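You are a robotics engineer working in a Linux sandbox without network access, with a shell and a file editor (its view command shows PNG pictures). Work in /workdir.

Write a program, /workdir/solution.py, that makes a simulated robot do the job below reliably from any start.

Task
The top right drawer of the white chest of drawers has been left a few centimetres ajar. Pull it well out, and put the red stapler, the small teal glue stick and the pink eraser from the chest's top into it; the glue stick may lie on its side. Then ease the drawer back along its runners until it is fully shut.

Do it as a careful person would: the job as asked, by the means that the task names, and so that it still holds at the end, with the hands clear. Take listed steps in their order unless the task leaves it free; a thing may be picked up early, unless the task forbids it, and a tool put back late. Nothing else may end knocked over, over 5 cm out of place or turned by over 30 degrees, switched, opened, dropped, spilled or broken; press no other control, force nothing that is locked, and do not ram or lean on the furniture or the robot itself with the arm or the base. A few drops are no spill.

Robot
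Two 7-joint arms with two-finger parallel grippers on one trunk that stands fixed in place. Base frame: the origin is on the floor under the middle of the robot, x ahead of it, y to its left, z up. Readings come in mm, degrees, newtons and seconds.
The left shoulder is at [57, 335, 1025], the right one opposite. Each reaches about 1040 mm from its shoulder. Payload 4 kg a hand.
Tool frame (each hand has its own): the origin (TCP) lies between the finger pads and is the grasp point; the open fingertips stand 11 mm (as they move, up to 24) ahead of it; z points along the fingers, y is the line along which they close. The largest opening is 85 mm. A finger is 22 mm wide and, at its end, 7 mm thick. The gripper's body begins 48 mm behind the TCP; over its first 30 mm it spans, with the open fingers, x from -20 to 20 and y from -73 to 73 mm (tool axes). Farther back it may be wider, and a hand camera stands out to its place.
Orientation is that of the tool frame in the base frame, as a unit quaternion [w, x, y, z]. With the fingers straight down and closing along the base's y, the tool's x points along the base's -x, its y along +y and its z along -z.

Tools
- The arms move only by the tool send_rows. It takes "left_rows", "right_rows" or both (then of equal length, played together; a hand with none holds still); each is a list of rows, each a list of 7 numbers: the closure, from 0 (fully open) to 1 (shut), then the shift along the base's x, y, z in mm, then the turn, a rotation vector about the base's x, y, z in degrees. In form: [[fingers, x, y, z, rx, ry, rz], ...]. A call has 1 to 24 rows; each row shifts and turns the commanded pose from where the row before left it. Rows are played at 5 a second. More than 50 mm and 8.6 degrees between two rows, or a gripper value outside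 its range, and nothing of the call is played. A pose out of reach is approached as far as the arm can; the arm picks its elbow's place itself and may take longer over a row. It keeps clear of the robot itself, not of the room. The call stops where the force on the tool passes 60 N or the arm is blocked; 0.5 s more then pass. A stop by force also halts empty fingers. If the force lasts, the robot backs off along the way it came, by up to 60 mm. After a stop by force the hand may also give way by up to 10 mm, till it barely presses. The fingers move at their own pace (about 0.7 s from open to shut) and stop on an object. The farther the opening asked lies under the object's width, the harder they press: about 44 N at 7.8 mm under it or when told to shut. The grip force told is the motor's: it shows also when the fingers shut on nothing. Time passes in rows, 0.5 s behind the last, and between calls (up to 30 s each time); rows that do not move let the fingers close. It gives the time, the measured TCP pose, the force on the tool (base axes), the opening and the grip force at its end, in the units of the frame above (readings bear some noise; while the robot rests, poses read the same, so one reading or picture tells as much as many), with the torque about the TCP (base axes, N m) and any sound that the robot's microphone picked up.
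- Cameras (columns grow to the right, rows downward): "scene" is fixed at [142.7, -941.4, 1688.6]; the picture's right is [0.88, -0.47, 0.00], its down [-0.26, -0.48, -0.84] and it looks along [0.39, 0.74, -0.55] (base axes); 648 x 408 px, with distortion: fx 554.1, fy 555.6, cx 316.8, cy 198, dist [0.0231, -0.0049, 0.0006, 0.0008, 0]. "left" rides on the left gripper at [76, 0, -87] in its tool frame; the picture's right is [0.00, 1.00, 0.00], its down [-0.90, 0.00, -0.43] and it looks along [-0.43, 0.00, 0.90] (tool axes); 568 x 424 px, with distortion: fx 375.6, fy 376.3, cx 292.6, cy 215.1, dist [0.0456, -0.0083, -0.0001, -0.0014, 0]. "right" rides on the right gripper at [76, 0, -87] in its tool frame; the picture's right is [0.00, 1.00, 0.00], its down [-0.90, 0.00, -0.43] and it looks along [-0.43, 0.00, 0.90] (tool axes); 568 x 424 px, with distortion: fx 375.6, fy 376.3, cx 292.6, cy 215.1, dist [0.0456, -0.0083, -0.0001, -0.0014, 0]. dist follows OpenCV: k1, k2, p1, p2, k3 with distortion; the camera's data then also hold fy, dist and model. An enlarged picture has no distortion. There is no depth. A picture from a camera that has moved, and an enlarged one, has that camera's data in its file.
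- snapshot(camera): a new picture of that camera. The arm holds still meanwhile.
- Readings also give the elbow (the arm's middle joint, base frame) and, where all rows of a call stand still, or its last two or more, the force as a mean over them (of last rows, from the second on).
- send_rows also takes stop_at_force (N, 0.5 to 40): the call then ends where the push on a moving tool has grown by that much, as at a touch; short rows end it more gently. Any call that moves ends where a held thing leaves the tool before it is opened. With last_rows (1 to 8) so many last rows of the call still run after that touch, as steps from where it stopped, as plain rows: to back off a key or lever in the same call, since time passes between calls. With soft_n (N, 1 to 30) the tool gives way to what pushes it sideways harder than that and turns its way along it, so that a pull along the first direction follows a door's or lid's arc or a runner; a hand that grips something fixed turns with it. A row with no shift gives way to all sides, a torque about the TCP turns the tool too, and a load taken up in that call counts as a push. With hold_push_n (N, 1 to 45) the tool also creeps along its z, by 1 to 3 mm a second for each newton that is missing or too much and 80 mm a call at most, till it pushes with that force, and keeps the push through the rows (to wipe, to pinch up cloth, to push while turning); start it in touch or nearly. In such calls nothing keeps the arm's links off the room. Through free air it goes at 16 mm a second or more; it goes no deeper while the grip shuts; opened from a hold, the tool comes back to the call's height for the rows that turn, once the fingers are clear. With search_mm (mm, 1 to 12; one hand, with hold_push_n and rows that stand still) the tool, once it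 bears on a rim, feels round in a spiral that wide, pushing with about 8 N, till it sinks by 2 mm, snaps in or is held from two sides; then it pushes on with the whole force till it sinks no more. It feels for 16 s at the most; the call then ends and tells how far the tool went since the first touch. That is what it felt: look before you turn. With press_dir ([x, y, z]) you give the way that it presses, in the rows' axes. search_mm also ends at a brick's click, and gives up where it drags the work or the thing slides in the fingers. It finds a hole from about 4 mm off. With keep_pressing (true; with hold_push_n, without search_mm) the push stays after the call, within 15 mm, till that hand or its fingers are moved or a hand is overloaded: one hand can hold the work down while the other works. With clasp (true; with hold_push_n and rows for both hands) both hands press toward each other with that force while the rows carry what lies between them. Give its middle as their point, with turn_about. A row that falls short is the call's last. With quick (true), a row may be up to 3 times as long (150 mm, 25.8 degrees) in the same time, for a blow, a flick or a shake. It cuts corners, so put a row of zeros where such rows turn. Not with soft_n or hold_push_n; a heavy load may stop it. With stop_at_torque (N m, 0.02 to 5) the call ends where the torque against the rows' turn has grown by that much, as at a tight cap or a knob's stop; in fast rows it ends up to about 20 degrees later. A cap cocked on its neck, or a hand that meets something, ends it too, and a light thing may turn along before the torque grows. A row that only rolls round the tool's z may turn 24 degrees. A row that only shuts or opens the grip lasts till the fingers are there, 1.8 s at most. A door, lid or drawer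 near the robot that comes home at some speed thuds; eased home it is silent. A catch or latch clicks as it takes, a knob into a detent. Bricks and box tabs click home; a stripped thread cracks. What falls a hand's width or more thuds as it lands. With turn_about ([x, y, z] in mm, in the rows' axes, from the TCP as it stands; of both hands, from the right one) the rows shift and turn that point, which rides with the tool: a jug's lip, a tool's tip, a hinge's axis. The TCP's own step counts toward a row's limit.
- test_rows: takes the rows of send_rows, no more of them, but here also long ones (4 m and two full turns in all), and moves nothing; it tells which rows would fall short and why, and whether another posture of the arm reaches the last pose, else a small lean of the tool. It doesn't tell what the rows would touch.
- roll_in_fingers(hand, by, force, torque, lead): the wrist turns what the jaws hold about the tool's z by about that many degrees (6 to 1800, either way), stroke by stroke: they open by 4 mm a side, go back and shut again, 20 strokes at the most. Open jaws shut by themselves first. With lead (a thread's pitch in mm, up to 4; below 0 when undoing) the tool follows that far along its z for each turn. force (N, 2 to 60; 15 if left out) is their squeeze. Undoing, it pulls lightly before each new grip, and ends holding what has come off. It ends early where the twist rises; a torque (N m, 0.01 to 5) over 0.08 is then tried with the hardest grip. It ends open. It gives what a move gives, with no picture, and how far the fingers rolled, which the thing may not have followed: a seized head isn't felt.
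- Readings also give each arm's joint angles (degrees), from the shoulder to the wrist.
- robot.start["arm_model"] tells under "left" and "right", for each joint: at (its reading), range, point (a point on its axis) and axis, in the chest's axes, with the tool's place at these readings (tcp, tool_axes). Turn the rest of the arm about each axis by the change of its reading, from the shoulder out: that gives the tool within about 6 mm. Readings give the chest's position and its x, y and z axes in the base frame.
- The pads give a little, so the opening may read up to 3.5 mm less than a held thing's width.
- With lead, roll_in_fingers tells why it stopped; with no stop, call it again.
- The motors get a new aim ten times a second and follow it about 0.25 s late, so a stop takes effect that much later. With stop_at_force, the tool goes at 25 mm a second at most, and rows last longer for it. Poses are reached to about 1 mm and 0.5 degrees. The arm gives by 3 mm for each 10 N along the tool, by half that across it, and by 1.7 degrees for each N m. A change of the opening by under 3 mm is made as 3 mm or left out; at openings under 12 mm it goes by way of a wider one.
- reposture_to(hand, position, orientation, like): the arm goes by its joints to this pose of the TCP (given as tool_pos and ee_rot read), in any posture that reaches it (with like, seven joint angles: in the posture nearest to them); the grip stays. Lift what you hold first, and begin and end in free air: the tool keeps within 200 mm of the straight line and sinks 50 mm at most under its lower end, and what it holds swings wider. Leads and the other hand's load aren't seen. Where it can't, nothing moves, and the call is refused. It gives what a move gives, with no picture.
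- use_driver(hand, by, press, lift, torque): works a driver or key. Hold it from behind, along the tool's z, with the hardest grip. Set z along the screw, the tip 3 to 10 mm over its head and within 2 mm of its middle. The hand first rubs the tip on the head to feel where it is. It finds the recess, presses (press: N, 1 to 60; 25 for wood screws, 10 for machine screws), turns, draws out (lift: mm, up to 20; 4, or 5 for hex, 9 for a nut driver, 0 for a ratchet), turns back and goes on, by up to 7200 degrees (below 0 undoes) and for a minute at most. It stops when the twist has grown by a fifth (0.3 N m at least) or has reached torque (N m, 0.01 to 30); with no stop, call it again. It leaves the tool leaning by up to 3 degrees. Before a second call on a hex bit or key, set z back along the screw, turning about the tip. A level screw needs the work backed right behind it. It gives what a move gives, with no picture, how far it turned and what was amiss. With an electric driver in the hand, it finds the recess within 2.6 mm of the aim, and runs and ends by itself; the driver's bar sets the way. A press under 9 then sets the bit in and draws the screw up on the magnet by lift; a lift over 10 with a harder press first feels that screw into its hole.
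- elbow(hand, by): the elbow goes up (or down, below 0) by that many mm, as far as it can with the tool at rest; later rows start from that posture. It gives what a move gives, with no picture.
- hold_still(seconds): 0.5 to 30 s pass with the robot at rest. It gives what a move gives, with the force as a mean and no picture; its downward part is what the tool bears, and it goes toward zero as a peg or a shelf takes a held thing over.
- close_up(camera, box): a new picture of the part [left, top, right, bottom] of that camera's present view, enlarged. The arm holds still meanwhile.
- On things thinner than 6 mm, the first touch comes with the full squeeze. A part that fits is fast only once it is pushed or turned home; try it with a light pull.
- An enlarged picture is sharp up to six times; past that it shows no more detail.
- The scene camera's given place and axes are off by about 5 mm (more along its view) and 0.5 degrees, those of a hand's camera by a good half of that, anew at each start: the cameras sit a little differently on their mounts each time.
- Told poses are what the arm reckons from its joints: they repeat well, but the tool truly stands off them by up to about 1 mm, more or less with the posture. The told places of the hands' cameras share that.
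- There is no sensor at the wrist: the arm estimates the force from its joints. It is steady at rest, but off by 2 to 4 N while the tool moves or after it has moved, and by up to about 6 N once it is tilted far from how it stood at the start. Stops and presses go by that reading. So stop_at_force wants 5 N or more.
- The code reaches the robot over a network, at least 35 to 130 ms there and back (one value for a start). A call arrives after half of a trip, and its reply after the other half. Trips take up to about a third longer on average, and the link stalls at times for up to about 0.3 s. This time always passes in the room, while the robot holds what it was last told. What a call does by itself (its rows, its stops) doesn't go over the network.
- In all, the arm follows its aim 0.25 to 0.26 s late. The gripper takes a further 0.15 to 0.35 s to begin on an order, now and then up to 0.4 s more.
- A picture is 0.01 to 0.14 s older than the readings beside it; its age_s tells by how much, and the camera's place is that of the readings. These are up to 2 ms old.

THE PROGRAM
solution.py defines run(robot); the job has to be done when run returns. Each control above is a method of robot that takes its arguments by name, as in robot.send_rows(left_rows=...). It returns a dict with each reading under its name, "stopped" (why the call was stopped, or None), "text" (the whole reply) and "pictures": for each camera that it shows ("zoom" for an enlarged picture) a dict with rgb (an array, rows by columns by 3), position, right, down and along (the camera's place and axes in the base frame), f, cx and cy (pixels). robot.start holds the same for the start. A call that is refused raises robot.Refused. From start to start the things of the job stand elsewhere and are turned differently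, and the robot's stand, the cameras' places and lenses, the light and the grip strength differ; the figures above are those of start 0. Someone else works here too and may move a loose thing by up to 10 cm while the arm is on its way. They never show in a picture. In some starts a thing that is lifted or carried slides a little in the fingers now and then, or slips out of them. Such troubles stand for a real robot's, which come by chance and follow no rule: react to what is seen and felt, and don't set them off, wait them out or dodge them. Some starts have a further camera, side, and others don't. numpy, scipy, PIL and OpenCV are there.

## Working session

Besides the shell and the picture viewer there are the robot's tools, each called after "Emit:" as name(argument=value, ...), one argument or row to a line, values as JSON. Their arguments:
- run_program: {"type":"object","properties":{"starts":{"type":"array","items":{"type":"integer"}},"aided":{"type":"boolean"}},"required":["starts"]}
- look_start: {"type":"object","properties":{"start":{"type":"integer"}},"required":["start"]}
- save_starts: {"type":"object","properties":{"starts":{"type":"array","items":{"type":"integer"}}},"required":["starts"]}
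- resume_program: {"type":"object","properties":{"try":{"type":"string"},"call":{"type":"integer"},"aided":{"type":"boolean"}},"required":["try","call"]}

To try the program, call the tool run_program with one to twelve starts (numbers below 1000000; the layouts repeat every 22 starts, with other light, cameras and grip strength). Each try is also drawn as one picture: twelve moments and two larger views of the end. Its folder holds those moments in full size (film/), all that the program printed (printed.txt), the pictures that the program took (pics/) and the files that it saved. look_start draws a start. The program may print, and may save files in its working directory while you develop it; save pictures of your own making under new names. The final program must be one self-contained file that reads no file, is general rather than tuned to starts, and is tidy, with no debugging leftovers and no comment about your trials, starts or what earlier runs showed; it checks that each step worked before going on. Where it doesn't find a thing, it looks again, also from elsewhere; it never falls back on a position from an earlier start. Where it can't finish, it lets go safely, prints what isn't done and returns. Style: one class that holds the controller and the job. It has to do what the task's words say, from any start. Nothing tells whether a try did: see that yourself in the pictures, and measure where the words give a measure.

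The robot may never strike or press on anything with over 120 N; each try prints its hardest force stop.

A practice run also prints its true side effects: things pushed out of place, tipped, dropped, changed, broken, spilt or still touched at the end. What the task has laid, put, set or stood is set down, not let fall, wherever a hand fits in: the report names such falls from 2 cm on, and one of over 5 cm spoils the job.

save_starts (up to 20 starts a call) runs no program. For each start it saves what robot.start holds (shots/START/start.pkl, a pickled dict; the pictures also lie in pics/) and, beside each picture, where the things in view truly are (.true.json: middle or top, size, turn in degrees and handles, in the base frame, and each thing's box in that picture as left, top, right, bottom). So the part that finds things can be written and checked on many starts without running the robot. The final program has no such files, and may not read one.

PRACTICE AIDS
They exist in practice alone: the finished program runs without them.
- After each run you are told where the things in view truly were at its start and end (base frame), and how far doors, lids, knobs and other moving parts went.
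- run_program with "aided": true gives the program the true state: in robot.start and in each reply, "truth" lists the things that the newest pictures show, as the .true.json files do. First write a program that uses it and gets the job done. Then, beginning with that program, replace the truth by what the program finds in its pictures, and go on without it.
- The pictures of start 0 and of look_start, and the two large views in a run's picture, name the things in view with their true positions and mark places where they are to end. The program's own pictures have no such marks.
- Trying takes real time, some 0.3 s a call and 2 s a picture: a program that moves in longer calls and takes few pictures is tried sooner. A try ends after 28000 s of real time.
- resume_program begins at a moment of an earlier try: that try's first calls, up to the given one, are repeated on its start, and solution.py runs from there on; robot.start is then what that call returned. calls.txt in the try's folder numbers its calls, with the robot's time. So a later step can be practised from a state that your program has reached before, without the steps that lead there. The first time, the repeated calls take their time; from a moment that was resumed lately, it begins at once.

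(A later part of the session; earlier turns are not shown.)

```bash
cd /workdir; mkdir -p dev; cat > dev/summ.py <<'E'
import json,glob,pickle,sys,numpy as np
for s in map(int,sys.argv[1:]):
    st=pickle.load(open(f'shots/{s}/start.pkl','rb'))
    th={}
    for f in glob.glob(f'shots/{s}/pics/*.true.json'):
        for t in json.load(open(f))['things']:
            th.setdefault(t['name'],t)
    print('==',s,'L',st['left_tool_pos'],'R',st['right_tool_pos'],'chest',st['chest position'],'scene',st['pictures']['scene']['position'],st['pictures']['scene']['f'], st['pictures']['side']['position'] if 'side' in st['pictures'] else None)
    for n,t in sorted(th.items()):
        print('   ',n,{k:v for k,v in t.items() if k not in('name','box','moves','tilt')})
E
python3 dev/summ.py $(seq 0 21)
cat > dev/mont.py <<'E'
import sys,numpy as np,cv2
def mont(files,out,cols=3,w=648,h=430,labels=None):
    rows=(len(files)+cols-1)//cols
    M=np.zeros((rows*h,cols*w,3),np.uint8)
    for i,f in enumerate(files):
        im=cv2.imread(f) if isinstance(f,str) else f
        if im is None: continue
        s=min(w/im.shape[1],h/im.shape[0])
        im=cv2.resize(im,None,fx=s,fy=s,interpolation=cv2.INTER_AREA)
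        im=im[:h,:w]
        r,c=divmod(i,cols)
        M[r*h:r*h+im.shape[0],c*w:c*w+im.shape[1]]=im
        l=labels[i] if labels else (f[-34:] if isinstance(f,str) else str(i))
        cv2.putText(M,l,(c*w+5,r*h+18),0,0.55,(0,0,255),2)
    cv2.imwrite(out,M)
if __name__=='__main__':
    mont(sys.argv[3:],sys.argv[1],int(sys.argv[2]))
E
python3 dev/mont.py dev/m1.png 3 $(for i in $(seq 0 8); do echo shots/$i/pics/000_scene.png; done)
python3 dev/mont.py dev/m2.png 3 $(for i in $(seq 9 21); do echo shots/$i/pics/000_scene.png; done)
```

```text
== 0 L [405.6, 216.6, 1135.2] R [339.9, -160.7, 1179.1] chest [-0.1, -0.2, 1024.8] scene [ 142.7 -941.4 1688.6] 554.1 None
    eraser {'centre': [678.0, 169.0, 906.0], 'size': [45.0, 20.0, 12.0], 'yaw': -155.0, 'foot_top_z': [900.0, 912.0]}
    glue stick {'centre': [722.0, 214.0, 948.0], 'size': [25.0, 24.0, 97.0], 'yaw': 158.0, 'foot_top_z': [900.0, 997.0]}
    hole punch {'centre': [675.0, 315.0, 919.0], 'size': [115.0, 105.0, 38.0], 'yaw': -40.0, 'foot_top_z': [900.0, 938.0]}
    hole punch lever {'centre': [669.0, 307.0, 958.0], 'handles': [[652.0, 287.0, 972.0]], 'axis': [0.77, -0.64, 0.0], 'pivot': [694.0, 337.0, 934.0], 'now': -0.0, 'shut_open': [0.0, 16.0]}
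    stapler {'centre': [884.0, 92.0, 916.0], 'size': [150.0, 38.0, 32.0], 'yaw': 146.0, 'foot_top_z': [900.0, 932.0]}
    top left craft chest drawer {'centre': [469.0, 461.0, 768.0], 'handles': [[337.0, 329.0, 786.0]], 'axis': [-0.71, -0.71, 0.0], 'now': 0.0, 'shut_open': [0.0, 343.0]}
    top right craft chest drawer {'centre': [772.0, 73.0, 768.0], 'handles': [[640.0, -59.0, 786.0]], 'axis': [-0.71, -0.71, 0.0], 'now': 60.0, 'shut_open': [0.0, 343.0]}
    top right craft chest drawer inside {'top': [813.0, 115.0, 730.0], 'size': [399.0, 354.0], 'yaw': -45.0}
== 1 L [458.8, -25.9, 1147.3] R [394.2, -510.5, 1145.8] chest [-0.0, -0.1, 1024.7] scene [ 342.2 -327.8 1868.7] 444.2 [ 418.5  527.5 1452.8]
    art brush {'centre': [745.0, -389.0, 1026.0], 'size': [225.0, 9.0, 10.0], 'yaw': -72.0, 'foot_top_z': [914.0, 1139.0]}
    eraser {'centre': [479.0, -376.0, 906.0], 'size': [45.0, 20.0, 12.0], 'yaw': -84.0, 'foot_top_z': [900.0, 912.0]}
    glue bottle {'centre': [700.0, -170.0, 987.0], 'size': [66.0, 42.0, 175.0], 'yaw': -82.0, 'foot_top_z': [900.0, 1075.0]}
    glue stick {'centre': [761.0, -83.0, 948.0], 'size': [25.0, 24.0, 97.0], 'yaw': -58.0, 'foot_top_z': [900.0, 997.0]}
    hole punch {'centre': [650.0, -24.0, 919.0], 'size': [115.0, 105.0, 38.0], 'yaw': -85.0, 'foot_top_z': [900.0, 938.0]}
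    hole punch lever {'centre': [640.0, -25.0, 958.0], 'handles': [[613.0, -27.0, 972.0]], 'axis': [0.09, -1.0, 0.0], 'pivot': [679.0, -22.0, 934.0], 'now': -0.0, 'shut_open': [0.0, 16.0]}
    stapler {'centre': [629.0, -413.0, 916.0], 'size': [150.0, 38.0, 32.0], 'yaw': 98.0, 'foot_top_z': [900.0, 932.0]}
    stapler arm {'centre': [629.0, -412.0, 941.0], 'handles': [[634.0, -453.0, 956.0]], 'axis': [0.99, 0.13, 0.0], 'pivot': [621.0, -355.0, 924.0], 'now': -0.0, 'shut_open': [0.0, 9.0]}
    tall glass {'centre': [738.0, -369.0, 975.0], 'size': [64.0, 62.0, 150.0], 'yaw': -90.0, 'foot_top_z': [900.0, 1050.0]}
    top right craft chest drawer {'centre': [547.0, -244.0, 768.0], 'handles': [[361.0, -244.0, 786.0]], 'axis': [-1.0, 0.0, 0.0], 'now': 60.0, 'shut_open': [0.0, 343.0]}
== 2 L [428.4, 166.9, 1148.0] R [439.0, -137.3, 1122.2] chest [0.1, -0.0, 1024.9] scene [ 378.  -430.2 1688. ] 443.8 [ 227.9  -42.3 2159.4]
    eraser {'centre': [668.0, 144.0, 906.0], 'size': [45.0, 20.0, 12.0], 'yaw': 22.0, 'foot_top_z': [900.0, 912.0]}
    glue bottle {'centre': [827.0, 234.0, 987.0], 'size': [66.0, 42.0, 175.0], 'yaw': -37.0, 'foot_top_z': [900.0, 1075.0]}
    glue stick {'centre': [818.0, 161.0, 948.0], 'size': [25.0, 24.0, 97.0], 'yaw': -50.0, 'foot_top_z': [900.0, 997.0]}
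    hole punch {'centre': [618.0, 477.0, 919.0], 'size': [115.0, 105.0, 38.0], 'yaw': -40.0, 'foot_top_z': [900.0, 938.0]}
    hole punch lever {'centre': [611.0, 469.0, 958.0], 'handles': [[594.0, 449.0, 972.0]], 'axis': [0.77, -0.64, 0.0], 'pivot': [636.0, 499.0, 934.0], 'now': -0.0, 'shut_open': [0.0, 16.0]}
    stapler {'centre': [899.0, 58.0, 916.0], 'size': [150.0, 38.0, 32.0], 'yaw': -37.0, 'foot_top_z': [900.0, 932.0]}
    top right craft chest drawer {'centre': [772.0, 73.0, 768.0], 'handles': [[640.0, -58.0, 786.0]], 'axis': [-0.71, -0.71, 0.0], 'now': 60.0, 'shut_open': [0.0, 343.0]}
== 3 L [330.2, 179.5, 1200.0] R [450.9, -90.1, 1087.7] chest [0.0, -0.3, 1024.8] scene [ 278.5 -575.7 1469.9] 466.9 [ 161.7 -778.5 2324.1]
    eraser {'centre': [803.0, 356.0, 906.0], 'size': [45.0, 20.0, 12.0], 'yaw': 67.0, 'foot_top_z': [900.0, 912.0]}
    glue stick {'centre': [735.0, 456.0, 948.0], 'size': [25.0, 24.0, 97.0], 'yaw': -174.0, 'foot_top_z': [900.0, 997.0]}
    stapler {'centre': [923.0, 24.0, 916.0], 'size': [150.0, 38.0, 32.0], 'yaw': 146.0, 'foot_top_z': [900.0, 932.0]}
    top right craft chest drawer {'centre': [842.0, 144.0, 768.0], 'handles': [[711.0, 12.0, 786.0]], 'axis': [-0.71, -0.71, 0.0], 'now': 60.0, 'shut_open': [0.0, 343.0]}
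    top right craft chest drawer inside {'top': [884.0, 185.0, 730.0], 'size': [399.0, 354.0], 'yaw': -45.0}
== 4 L [358.1, 289.6, 1167.9] R [372.9, -48.6, 1111.5] chest [0.1, 0.0, 1024.8] scene [ 623.1  129.5 2010. ] 539.1 [  216.8 -1106.7  1246.7]
    eraser {'centre': [664.0, 340.0, 906.0], 'size': [45.0, 20.0, 12.0], 'yaw': 120.0, 'foot_top_z': [900.0, 912.0]}
    glue stick {'centre': [438.0, 463.0, 948.0], 'size': [25.0, 24.0, 97.0], 'yaw': -22.0, 'foot_top_z': [900.0, 997.0]}
    hole punch {'centre': [485.0, 576.0, 919.0], 'size': [115.0, 105.0, 38.0], 'yaw': -40.0, 'foot_top_z': [900.0, 938.0]}
    hole punch lever {'centre': [478.0, 568.0, 958.0], 'handles': [[461.0, 548.0, 972.0]], 'axis': [0.77, -0.64, 0.0], 'pivot': [503.0, 598.0, 934.0], 'now': -0.0, 'shut_open': [0.0, 16.0]}
    stapler {'centre': [766.0, 166.0, 916.0], 'size': [150.0, 38.0, 32.0], 'yaw': 143.0, 'foot_top_z': [900.0, 932.0]}
    top right craft chest drawer {'centre': [807.0, 109.0, 768.0], 'handles': [[675.0, -23.0, 786.0]], 'axis': [-0.71, -0.71, 0.0], 'now': 60.0, 'shut_open': [0.0, 343.0]}
    top right craft chest drawer inside {'top': [848.0, 150.0, 730.0], 'size': [399.0, 354.0], 'yaw': -45.0}
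== 5 L [344.9, 150.9, 1161.8] R [447.7, -103.3, 1130.9] chest [0.1, 0.1, 1024.8] scene [ 552.1 -568.  1625.5] 446.4 [ 118.  -968.9 1488.4]
    eraser {'centre': [707.0, 311.0, 906.0], 'size': [45.0, 20.0, 12.0], 'yaw': -85.0, 'foot_top_z': [900.0, 912.0]}
    glue stick {'centre': [452.0, 351.0, 948.0], 'size': [25.0, 24.0, 97.0], 'yaw': -120.0, 'foot_top_z': [900.0, 997.0]}
    hole punch {'centre': [569.0, 421.0, 919.0], 'size': [115.0, 105.0, 38.0], 'yaw': -40.0, 'foot_top_z': [900.0, 938.0]}
    hole punch lever {'centre': [562.0, 413.0, 958.0], 'handles': [[545.0, 393.0, 972.0]], 'axis': [0.77, -0.64, 0.0], 'pivot': [587.0, 444.0, 934.0], 'now': -0.0, 'shut_open': [0.0, 16.0]}
    stapler {'centre': [827.0, -65.0, 916.0], 'size': [150.0, 38.0, 32.0], 'yaw': 152.0, 'foot_top_z': [900.0, 932.0]}
    stapler arm {'centre': [826.0, -64.0, 941.0], 'handles': [[863.0, -84.0, 956.0]], 'axis': [0.47, 0.88, 0.0], 'pivot': [775.0, -37.0, 924.0], 'now': -0.0, 'shut_open': [0.0, 9.0]}
    top right craft chest drawer {'centre': [736.0, 108.0, 768.0], 'handles': [[605.0, -23.0, 786.0]], 'axis': [-0.71, -0.71, 0.0], 'now': 60.0, 'shut_open': [0.0, 343.0]}
== 6 L [423.9, 178.9, 1116.1] R [416.1, -194.8, 1119.5] chest [0.0, -0.1, 1024.7] scene [ 115.7 -939.6 1692.8] 554.1 [ 370.4 -874.6 1126.4]
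    eraser {'centre': [545.0, 219.0, 906.0], 'size': [45.0, 20.0, 12.0], 'yaw': 142.0, 'foot_top_z': [900.0, 912.0]}
    glue stick {'centre': [780.0, 116.0, 948.0], 'size': [25.0, 24.0, 97.0], 'yaw': 119.0, 'foot_top_z': [900.0, 997.0]}
    hole punch {'centre': [535.0, 455.0, 919.0], 'size': [115.0, 105.0, 38.0], 'yaw': -40.0, 'foot_top_z': [900.0, 938.0]}
    hole punch lever {'centre': [528.0, 447.0, 958.0], 'handles': [[511.0, 427.0, 972.0]], 'axis': [0.77, -0.64, 0.0], 'pivot': [554.0, 477.0, 934.0], 'now': -0.0, 'shut_open': [0.0, 16.0]}
    stapler {'centre': [703.0, 33.0, 916.0], 'size': [150.0, 38.0, 32.0], 'yaw': 145.0, 'foot_top_z': [900.0, 932.0]}
    stapler arm {'centre': [702.0, 34.0, 941.0], 'handles': [[736.0, 10.0, 956.0]], 'axis': [0.57, 0.82, 0.0], 'pivot': [655.0, 67.0, 924.0], 'now': -0.0, 'shut_open': [0.0, 9.0]}
    top left craft chest drawer {'centre': [504.0, 425.0, 768.0], 'handles': [[373.0, 294.0, 786.0]], 'axis': [-0.71, -0.71, 0.0], 'now': 0.0, 'shut_open': [0.0, 343.0]}
    top right craft chest drawer {'centre': [807.0, 38.0, 768.0], 'handles': [[675.0, -94.0, 786.0]], 'axis': [-0.71, -0.71, 0.0], 'now': 60.0, 'shut_open': [0.0, 343.0]}
    top right craft chest drawer inside {'top': [848.0, 80.0, 730.0], 'size': [399.0, 354.0], 'yaw': -45.0}
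== 7 L [417.3, 423.5, 1159.6] R [374.5, 35.5, 1088.1] chest [-0.1, 0.1, 1024.9] scene [  10.2   39.5 1496.3] 289.2 None
    eraser {'centre': [700.0, 499.0, 906.0], 'size': [45.0, 20.0, 12.0], 'yaw': -93.0, 'foot_top_z': [900.0, 912.0]}
    glue bottle {'centre': [757.0, 445.0, 987.0], 'size': [66.0, 42.0, 175.0], 'yaw': -37.0, 'foot_top_z': [900.0, 1075.0]}
    glue stick {'centre': [617.0, 471.0, 948.0], 'size': [25.0, 24.0, 97.0], 'yaw': -4.0, 'foot_top_z': [900.0, 997.0]}
    stapler {'centre': [821.0, 373.0, 916.0], 'size': [150.0, 38.0, 32.0], 'yaw': -148.0, 'foot_top_z': [900.0, 932.0]}
    top right craft chest drawer {'centre': [701.0, 285.0, 768.0], 'handles': [[569.0, 153.0, 786.0]], 'axis': [-0.71, -0.71, 0.0], 'now': 60.0, 'shut_open': [0.0, 343.0]}
== 8 L [346.0, 146.3, 1169.3] R [339.3, -160.8, 1212.2] chest [0.0, -0.2, 1024.9] scene [ 403.9 -219.2 1854.4] 496.7 None
    eraser {'centre': [732.0, 241.0, 906.0], 'size': [45.0, 20.0, 12.0], 'yaw': 78.0, 'foot_top_z': [900.0, 912.0]}
    glue stick {'centre': [907.0, 82.0, 948.0], 'size': [25.0, 24.0, 97.0], 'yaw': 125.0, 'foot_top_z': [900.0, 997.0]}
    hole punch {'centre': [639.0, 351.0, 919.0], 'size': [115.0, 105.0, 38.0], 'yaw': -40.0, 'foot_top_z': [900.0, 938.0]}
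    hole punch lever {'centre': [632.0, 343.0, 958.0], 'handles': [[615.0, 323.0, 972.0]], 'axis': [0.77, -0.64, 0.0], 'pivot': [657.0, 374.0, 934.0], 'now': -0.0, 'shut_open': [0.0, 16.0]}
    stapler {'centre': [914.0, -57.0, 916.0], 'size': [150.0, 38.0, 32.0], 'yaw': 100.0, 'foot_top_z': [900.0, 932.0]}
    top right craft chest drawer {'centre': [772.0, 73.0, 768.0], 'handles': [[640.0, -59.0, 786.0]], 'axis': [-0.71, -0.71, 0.0], 'now': 60.0, 'shut_open': [0.0, 343.0]}
== 9 L [462.5, 285.2, 1113.2] R [369.5, -70.4, 1138.1] chest [0.1, -0.2, 1024.8] scene [ 335.5 -731.4 1369.3] 511.3 None
    eraser {'centre': [691.0, 353.0, 906.0], 'size': [45.0, 20.0, 12.0], 'yaw': -101.0, 'foot_top_z': [900.0, 912.0]}
    glue bottle {'centre': [863.0, 269.0, 987.0], 'size': [66.0, 42.0, 175.0], 'yaw': -37.0, 'foot_top_z': [900.0, 1075.0]}
    glue stick {'centre': [452.0, 410.0, 948.0], 'size': [25.0, 24.0, 97.0], 'yaw': -170.0, 'foot_top_z': [900.0, 997.0]}
    hole punch {'centre': [553.0, 507.0, 919.0], 'size': [115.0, 105.0, 38.0], 'yaw': -40.0, 'foot_top_z': [900.0, 938.0]}
    hole punch lever {'centre': [547.0, 499.0, 958.0], 'handles': [[530.0, 479.0, 972.0]], 'axis': [0.77, -0.64, 0.0], 'pivot': [572.0, 529.0, 934.0], 'now': -0.0, 'shut_open': [0.0, 16.0]}
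    stapler {'centre': [718.0, 154.0, 916.0], 'size': [150.0, 38.0, 32.0], 'yaw': 119.0, 'foot_top_z': [900.0, 932.0]}
    stapler arm {'centre': [718.0, 156.0, 941.0], 'handles': [[737.0, 119.0, 956.0]], 'axis': [0.88, 0.48, 0.0], 'pivot': [690.0, 206.0, 924.0], 'now': -0.0, 'shut_open': [0.0, 9.0]}
    top left craft chest drawer {'centre': [504.0, 496.0, 768.0], 'handles': [[373.0, 364.0, 786.0]], 'axis': [-0.71, -0.71, 0.0], 'now': 0.0, 'shut_open': [0.0, 343.0]}
    top right craft chest drawer {'centre': [807.0, 109.0, 768.0], 'handles': [[675.0, -23.0, 786.0]], 'axis': [-0.71, -0.71, 0.0], 'now': 60.0, 'shut_open': [0.0, 343.0]}
    top right craft chest drawer inside {'top': [848.0, 150.0, 730.0], 'size': [399.0, 354.0], 'yaw': -45.0}
== 10 L [434.5, 149.2, 1088.0] R [420.3, -186.2, 1120.3] chest [0.1, 0.1, 1024.9] scene [ 272.8 -621.3 1491.2] 505.9 [  -65.3 -1151.9  1899.3]
    eraser {'centre': [759.0, 71.0, 906.0], 'size': [45.0, 20.0, 12.0], 'yaw': 57.0, 'foot_top_z': [900.0, 912.0]}
    glue stick {'centre': [711.0, 182.0, 948.0], 'size': [25.0, 24.0, 97.0], 'yaw': -52.0, 'foot_top_z': [900.0, 997.0]}
    hole punch {'centre': [641.0, 420.0, 919.0], 'size': [115.0, 105.0, 38.0], 'yaw': -40.0, 'foot_top_z': [900.0, 938.0]}
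    hole punch lever {'centre': [635.0, 412.0, 958.0], 'handles': [[618.0, 391.0, 972.0]], 'axis': [0.77, -0.64, 0.0], 'pivot': [660.0, 442.0, 934.0], 'now': -0.0, 'shut_open': [0.0, 16.0]}
    stapler {'centre': [888.0, -38.0, 916.0], 'size': [150.0, 38.0, 32.0], 'yaw': -90.0, 'foot_top_z': [900.0, 932.0]}
    top right craft chest drawer {'centre': [807.0, 109.0, 768.0], 'handles': [[675.0, -23.0, 786.0]], 'axis': [-0.71, -0.71, 0.0], 'now': 60.0, 'shut_open': [0.0, 343.0]}
    top right craft chest drawer inside {'top': [848.0, 150.0, 730.0], 'size': [399.0, 354.0], 'yaw': -45.0}
== 11 L [343.6, 153.5, 1207.9] R [418.9, -188.7, 1155.8] chest [-0.1, 0.0, 1024.8] scene [   58.1 -1032.3  1487.2] 554.1 None
    eraser {'centre': [694.0, 211.0, 906.0], 'size': [45.0, 20.0, 12.0], 'yaw': -58.0, 'foot_top_z': [900.0, 912.0]}
    glue stick {'centre': [383.0, 337.0, 948.0], 'size': [25.0, 24.0, 97.0], 'yaw': -133.0, 'foot_top_z': [900.0, 997.0]}
    stapler {'centre': [784.0, 77.0, 916.0], 'size': [150.0, 38.0, 32.0], 'yaw': -146.0, 'foot_top_z': [900.0, 932.0]}
    top right craft chest drawer {'centre': [772.0, 73.0, 768.0], 'handles': [[640.0, -58.0, 786.0]], 'axis': [-0.71, -0.71, 0.0], 'now': 60.0, 'shut_open': [0.0, 343.0]}
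== 12 L [393.0, 239.3, 1138.3] R [446.2, -114.1, 1088.2] chest [0.0, 0.1, 1024.8] scene [ 636.4 -573.5 1704.2] 374.4 [  159.1 -1015.5  2233. ]
    eraser {'centre': [513.0, 426.0, 906.0], 'size': [45.0, 20.0, 12.0], 'yaw': 132.0, 'foot_top_z': [900.0, 912.0]}
    glue stick {'centre': [670.0, 574.0, 948.0], 'size': [25.0, 24.0, 97.0], 'yaw': -60.0, 'foot_top_z': [900.0, 997.0]}
    hole punch {'centre': [516.0, 544.0, 919.0], 'size': [115.0, 105.0, 38.0], 'yaw': -40.0, 'foot_top_z': [900.0, 938.0]}
    hole punch lever {'centre': [510.0, 537.0, 958.0], 'handles': [[493.0, 516.0, 972.0]], 'axis': [0.77, -0.64, 0.0], 'pivot': [535.0, 567.0, 934.0], 'now': -0.0, 'shut_open': [0.0, 16.0]}
    stapler {'centre': [815.0, 122.0, 916.0], 'size': [150.0, 38.0, 32.0], 'yaw': 26.0, 'foot_top_z': [900.0, 932.0]}
    top right craft chest drawer {'centre': [842.0, 73.0, 768.0], 'handles': [[711.0, -59.0, 786.0]], 'axis': [-0.71, -0.71, 0.0], 'now': 60.0, 'shut_open': [0.0, 343.0]}
    top right craft chest drawer inside {'top': [884.0, 115.0, 730.0], 'size': [399.0, 354.0], 'yaw': -45.0}
== 13 L [431.0, 159.7, 1087.6] R [344.6, -152.6, 1207.9] chest [-0.1, 0.1, 1024.8] scene [  172.1 -1189.8  2049.4] 554.1 [ 391.9 -647.5 1580.2]
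    eraser {'centre': [711.0, 191.0, 906.0], 'size': [45.0, 20.0, 12.0], 'yaw': 76.0, 'foot_top_z': [900.0, 912.0]}
    glue stick {'centre': [867.0, 113.0, 948.0], 'size': [25.0, 24.0, 97.0], 'yaw': 37.0, 'foot_top_z': [900.0, 997.0]}
    hole punch {'centre': [684.0, 377.0, 919.0], 'size': [115.0, 105.0, 38.0], 'yaw': -40.0, 'foot_top_z': [900.0, 938.0]}
    hole punch lever {'centre': [677.0, 369.0, 958.0], 'handles': [[660.0, 349.0, 972.0]], 'axis': [0.77, -0.64, 0.0], 'pivot': [702.0, 399.0, 934.0], 'now': -0.0, 'shut_open': [0.0, 16.0]}
    stapler {'centre': [929.0, 40.0, 916.0], 'size': [150.0, 38.0, 32.0], 'yaw': -153.0, 'foot_top_z': [900.0, 932.0]}
    top right craft chest drawer {'centre': [807.0, 108.0, 768.0], 'handles': [[675.0, -23.0, 786.0]], 'axis': [-0.71, -0.71, 0.0], 'now': 60.0, 'shut_open': [0.0, 343.0]}
    top right craft chest drawer inside {'top': [849.0, 150.0, 730.0], 'size': [399.0, 354.0], 'yaw': -45.0}
== 14 L [398.2, 230.3, 1152.0] R [374.5, -40.9, 1140.3] chest [-0.0, -0.0, 1024.8] scene [ 581.2 -532.3 1728.7] 467.0 [ 651.8   83.8 1991. ]
    eraser {'centre': [438.0, 337.0, 906.0], 'size': [45.0, 20.0, 12.0], 'yaw': -80.0, 'foot_top_z': [900.0, 912.0]}
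    glue bottle {'centre': [757.0, 234.0, 987.0], 'size': [66.0, 42.0, 175.0], 'yaw': -37.0, 'foot_top_z': [900.0, 1075.0]}
    glue stick {'centre': [301.0, 405.0, 948.0], 'size': [25.0, 24.0, 97.0], 'yaw': 5.0, 'foot_top_z': [900.0, 997.0]}
    hole punch {'centre': [384.0, 535.0, 919.0], 'size': [115.0, 105.0, 38.0], 'yaw': -40.0, 'foot_top_z': [900.0, 938.0]}
    hole punch lever {'centre': [378.0, 527.0, 958.0], 'handles': [[361.0, 507.0, 972.0]], 'axis': [0.77, -0.64, 0.0], 'pivot': [403.0, 557.0, 934.0], 'now': -0.0, 'shut_open': [0.0, 16.0]}
    stapler {'centre': [572.0, 356.0, 916.0], 'size': [150.0, 38.0, 32.0], 'yaw': -85.0, 'foot_top_z': [900.0, 932.0]}
    stapler arm {'centre': [572.0, 355.0, 941.0], 'handles': [[568.0, 396.0, 956.0]], 'axis': [-1.0, -0.09, 0.0], 'pivot': [577.0, 297.0, 924.0], 'now': -0.0, 'shut_open': [0.0, 9.0]}
    top left craft chest drawer {'centre': [398.0, 461.0, 768.0], 'handles': [[266.0, 329.0, 786.0]], 'axis': [-0.71, -0.71, 0.0], 'now': 0.0, 'shut_open': [0.0, 343.0]}
    top right craft chest drawer {'centre': [701.0, 73.0, 768.0], 'handles': [[569.0, -58.0, 786.0]], 'axis': [-0.71, -0.71, 0.0], 'now': 60.0, 'shut_open': [0.0, 343.0]}
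== 15 L [427.1, 170.9, 1088.5] R [353.5, -128.2, 1174.1] chest [-0.1, 0.0, 1024.6] scene [ 295.5 -729.  1438.5] 499.9 [   20.4 -1330.   1792.9]
    eraser {'centre': [814.0, 124.0, 906.0], 'size': [45.0, 20.0, 12.0], 'yaw': 1.0, 'foot_top_z': [900.0, 912.0]}
    glue stick {'centre': [591.0, 204.0, 948.0], 'size': [25.0, 24.0, 97.0], 'yaw': -40.0, 'foot_top_z': [900.0, 997.0]}
    hole punch {'centre': [564.0, 426.0, 919.0], 'size': [115.0, 105.0, 38.0], 'yaw': -40.0, 'foot_top_z': [900.0, 938.0]}
    hole punch lever {'centre': [558.0, 418.0, 958.0], 'handles': [[541.0, 398.0, 972.0]], 'axis': [0.77, -0.64, 0.0], 'pivot': [583.0, 448.0, 934.0], 'now': -0.0, 'shut_open': [0.0, 16.0]}
    stapler {'centre': [921.0, -31.0, 916.0], 'size': [150.0, 38.0, 32.0], 'yaw': 158.0, 'foot_top_z': [900.0, 932.0]}
    top left craft chest drawer {'centre': [504.0, 425.0, 768.0], 'handles': [[373.0, 293.0, 786.0]], 'axis': [-0.71, -0.71, 0.0], 'now': 0.0, 'shut_open': [0.0, 343.0]}
    top right craft chest drawer {'centre': [807.0, 38.0, 768.0], 'handles': [[675.0, -94.0, 786.0]], 'axis': [-0.71, -0.71, 0.0], 'now': 60.0, 'shut_open': [0.0, 343.0]}
== 16 L [437.4, 141.7, 1136.5] R [354.9, -125.1, 1148.0] chest [0.1, -0.1, 1024.8] scene [ 297.8 -511.7 1663.6] 501.0 [ -180.6 -1176.5  1811. ]
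    eraser {'centre': [622.0, 202.0, 906.0], 'size': [45.0, 20.0, 12.0], 'yaw': -113.0, 'foot_top_z': [900.0, 912.0]}
    glue stick {'centre': [880.0, 68.0, 948.0], 'size': [25.0, 24.0, 97.0], 'yaw': -32.0, 'foot_top_z': [900.0, 997.0]}
    stapler {'centre': [996.0, -27.0, 916.0], 'size': [150.0, 38.0, 32.0], 'yaw': -24.0, 'foot_top_z': [900.0, 932.0]}
    top right craft chest drawer {'centre': [842.0, 73.0, 768.0], 'handles': [[711.0, -59.0, 786.0]], 'axis': [-0.71, -0.71, 0.0], 'now': 60.0, 'shut_open': [0.0, 343.0]}
    top right craft chest drawer inside {'top': [884.0, 115.0, 730.0], 'size': [399.0, 354.0], 'yaw': -45.0}
== 17 L [416.4, 195.0, 1135.7] R [346.2, -146.6, 1202.8] chest [-0.0, -0.0, 1024.7] scene [ -157.4 -1013.   1951.9] 554.1 [ 487.4 -671.1 1518. ]
    eraser {'centre': [673.0, 139.0, 906.0], 'size': [45.0, 20.0, 12.0], 'yaw': -14.0, 'foot_top_z': [900.0, 912.0]}
    glue stick {'centre': [948.0, 344.0, 948.0], 'size': [25.0, 24.0, 97.0], 'yaw': 101.0, 'foot_top_z': [900.0, 997.0]}
    hole punch {'centre': [658.0, 445.0, 919.0], 'size': [115.0, 105.0, 38.0], 'yaw': -40.0, 'foot_top_z': [900.0, 938.0]}
    hole punch lever {'centre': [651.0, 438.0, 958.0], 'handles': [[634.0, 417.0, 972.0]], 'axis': [0.77, -0.64, 0.0], 'pivot': [676.0, 468.0, 934.0], 'now': -0.0, 'shut_open': [0.0, 16.0]}
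    stapler {'centre': [968.0, -36.0, 916.0], 'size': [150.0, 38.0, 32.0], 'yaw': -150.0, 'foot_top_z': [900.0, 932.0]}
    top left craft chest drawer {'centre': [504.0, 425.0, 768.0], 'handles': [[373.0, 293.0, 786.0]], 'axis': [-0.71, -0.71, 0.0], 'now': 0.0, 'shut_open': [0.0, 343.0]}
    top right craft chest drawer {'centre': [807.0, 38.0, 768.0], 'handles': [[675.0, -94.0, 786.0]], 'axis': [-0.71, -0.71, 0.0], 'now': 60.0, 'shut_open': [0.0, 343.0]}
    top right craft chest drawer inside {'top': [849.0, 79.0, 730.0], 'size': [399.0, 354.0], 'yaw': -45.0}
== 18 L [298.8, 454.0, 1197.4] R [375.4, 19.6, 1114.6] chest [0.0, -0.0, 1024.8] scene [ 798.6 -226.6 1592.2] 554.1 [ 582.9 -887.9 2069.5]
    eraser {'centre': [501.0, 733.0, 906.0], 'size': [45.0, 20.0, 12.0], 'yaw': -90.0, 'foot_top_z': [900.0, 912.0]}
    glue bottle {'centre': [370.0, 750.0, 987.0], 'size': [66.0, 42.0, 175.0], 'yaw': 8.0, 'foot_top_z': [900.0, 1075.0]}
    glue stick {'centre': [542.0, 558.0, 948.0], 'size': [25.0, 24.0, 97.0], 'yaw': 113.0, 'foot_top_z': [900.0, 997.0]}
    hole punch {'centre': [152.0, 700.0, 919.0], 'size': [115.0, 105.0, 38.0], 'yaw': 5.0, 'foot_top_z': [900.0, 938.0]}
    hole punch lever {'centre': [153.0, 690.0, 958.0], 'handles': [[155.0, 663.0, 972.0]], 'axis': [1.0, 0.09, 0.0], 'pivot': [149.0, 729.0, 934.0], 'now': -0.0, 'shut_open': [0.0, 16.0]}
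    stapler {'centre': [535.0, 636.0, 916.0], 'size': [150.0, 38.0, 32.0], 'yaw': -22.0, 'foot_top_z': [900.0, 932.0]}
    stapler arm {'centre': [536.0, 635.0, 941.0], 'handles': [[498.0, 651.0, 956.0]], 'axis': [-0.37, -0.93, 0.0], 'pivot': [590.0, 614.0, 924.0], 'now': -0.0, 'shut_open': [0.0, 9.0]}
    top right craft chest drawer {'centre': [444.0, 597.0, 768.0], 'handles': [[444.0, 411.0, 786.0]], 'axis': [0.0, -1.0, 0.0], 'now': 60.0, 'shut_open': [0.0, 343.0]}
    top right craft chest drawer inside {'top': [444.0, 656.0, 730.0], 'size': [399.0, 354.0], 'yaw': 0.0}
== 19 L [323.0, 192.9, 1207.3] R [434.5, -150.5, 1124.7] chest [0.2, 0.1, 1024.7] scene [  243.5 -1087.6  2060.5] 554.1 [   3.1 -840.9 1490.2]
    eraser {'centre': [583.0, 202.0, 906.0], 'size': [45.0, 20.0, 12.0], 'yaw': -58.0, 'foot_top_z': [900.0, 912.0]}
    glue stick {'centre': [610.0, 301.0, 948.0], 'size': [25.0, 24.0, 97.0], 'yaw': 64.0, 'foot_top_z': [900.0, 997.0]}
    stapler {'centre': [872.0, 350.0, 916.0], 'size': [150.0, 38.0, 32.0], 'yaw': -16.0, 'foot_top_z': [900.0, 932.0]}
    top right craft chest drawer {'centre': [772.0, 73.0, 768.0], 'handles': [[640.0, -58.0, 786.0]], 'axis': [-0.71, -0.71, 0.0], 'now': 60.0, 'shut_open': [0.0, 343.0]}
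== 20 L [390.6, 241.9, 1187.8] R [375.7, -20.4, 1130.4] chest [0.0, 0.1, 1025.0] scene [ 346.7 -661.2 1978.6] 554.1 [ 562.9  314.2 1963.3]
    eraser {'centre': [476.0, 428.0, 906.0], 'size': [45.0, 20.0, 12.0], 'yaw': -59.0, 'foot_top_z': [900.0, 912.0]}
    glue stick {'centre': [662.0, 421.0, 948.0], 'size': [25.0, 24.0, 97.0], 'yaw': 118.0, 'foot_top_z': [900.0, 997.0]}
    hole punch {'centre': [496.0, 565.0, 919.0], 'size': [115.0, 105.0, 38.0], 'yaw': -40.0, 'foot_top_z': [900.0, 938.0]}
    hole punch lever {'centre': [489.0, 557.0, 958.0], 'handles': [[472.0, 537.0, 972.0]], 'axis': [0.77, -0.64, 0.0], 'pivot': [514.0, 587.0, 934.0], 'now': -0.0, 'shut_open': [0.0, 16.0]}
    stapler {'centre': [678.0, 182.0, 916.0], 'size': [150.0, 38.0, 32.0], 'yaw': 62.0, 'foot_top_z': [900.0, 932.0]}
    stapler arm {'centre': [679.0, 183.0, 941.0], 'handles': [[659.0, 146.0, 956.0]], 'axis': [0.88, -0.47, 0.0], 'pivot': [706.0, 234.0, 924.0], 'now': -0.0, 'shut_open': [0.0, 9.0]}
    top right craft chest drawer {'centre': [772.0, 144.0, 768.0], 'handles': [[640.0, 12.0, 786.0]], 'axis': [-0.71, -0.71, 0.0], 'now': 60.0, 'shut_open': [0.0, 343.0]}
== 21 L [381.5, 257.0, 1137.7] R [437.9, -141.0, 1087.9] chest [-0.1, 0.1, 1024.8] scene [ 385.6 -786.1 1166.4] 546.3 None
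    eraser {'centre': [611.0, 122.0, 906.0], 'size': [45.0, 20.0, 12.0], 'yaw': 126.0, 'foot_top_z': [900.0, 912.0]}
    glue bottle {'centre': [792.0, 269.0, 987.0], 'size': [66.0, 42.0, 175.0], 'yaw': -37.0, 'foot_top_z': [900.0, 1075.0]}
    glue stick {'centre': [474.0, 348.0, 948.0], 'size': [25.0, 24.0, 97.0], 'yaw': 141.0, 'foot_top_z': [900.0, 997.0]}
    hole punch {'centre': [436.0, 554.0, 919.0], 'size': [115.0, 105.0, 38.0], 'yaw': -40.0, 'foot_top_z': [900.0, 938.0]}
    hole punch lever {'centre': [429.0, 546.0, 958.0], 'handles': [[412.0, 526.0, 972.0]], 'axis': [0.77, -0.64, 0.0], 'pivot': [455.0, 576.0, 934.0], 'now': -0.0, 'shut_open': [0.0, 16.0]}
    stapler {'centre': [658.0, 362.0, 916.0], 'size': [150.0, 38.0, 32.0], 'yaw': -29.0, 'foot_top_z': [900.0, 932.0]}
    stapler arm {'centre': [659.0, 361.0, 941.0], 'handles': [[623.0, 381.0, 956.0]], 'axis': [-0.49, -0.87, 0.0], 'pivot': [710.0, 333.0, 924.0], 'now': -0.0, 'shut_open': [0.0, 9.0]}
    top left craft chest drawer {'centre': [434.0, 496.0, 768.0], 'handles': [[302.0, 364.0, 786.0]], 'axis': [-0.71, -0.71, 0.0], 'now': 0.0, 'shut_open': [0.0, 343.0]}
    top right craft chest drawer {'centre': [736.0, 109.0, 768.0], 'handles': [[605.0, -23.0, 786.0]], 'axis': [-0.71, -0.71, 0.0], 'now': 60.0, 'shut_open': [0.0, 343.0]}
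```

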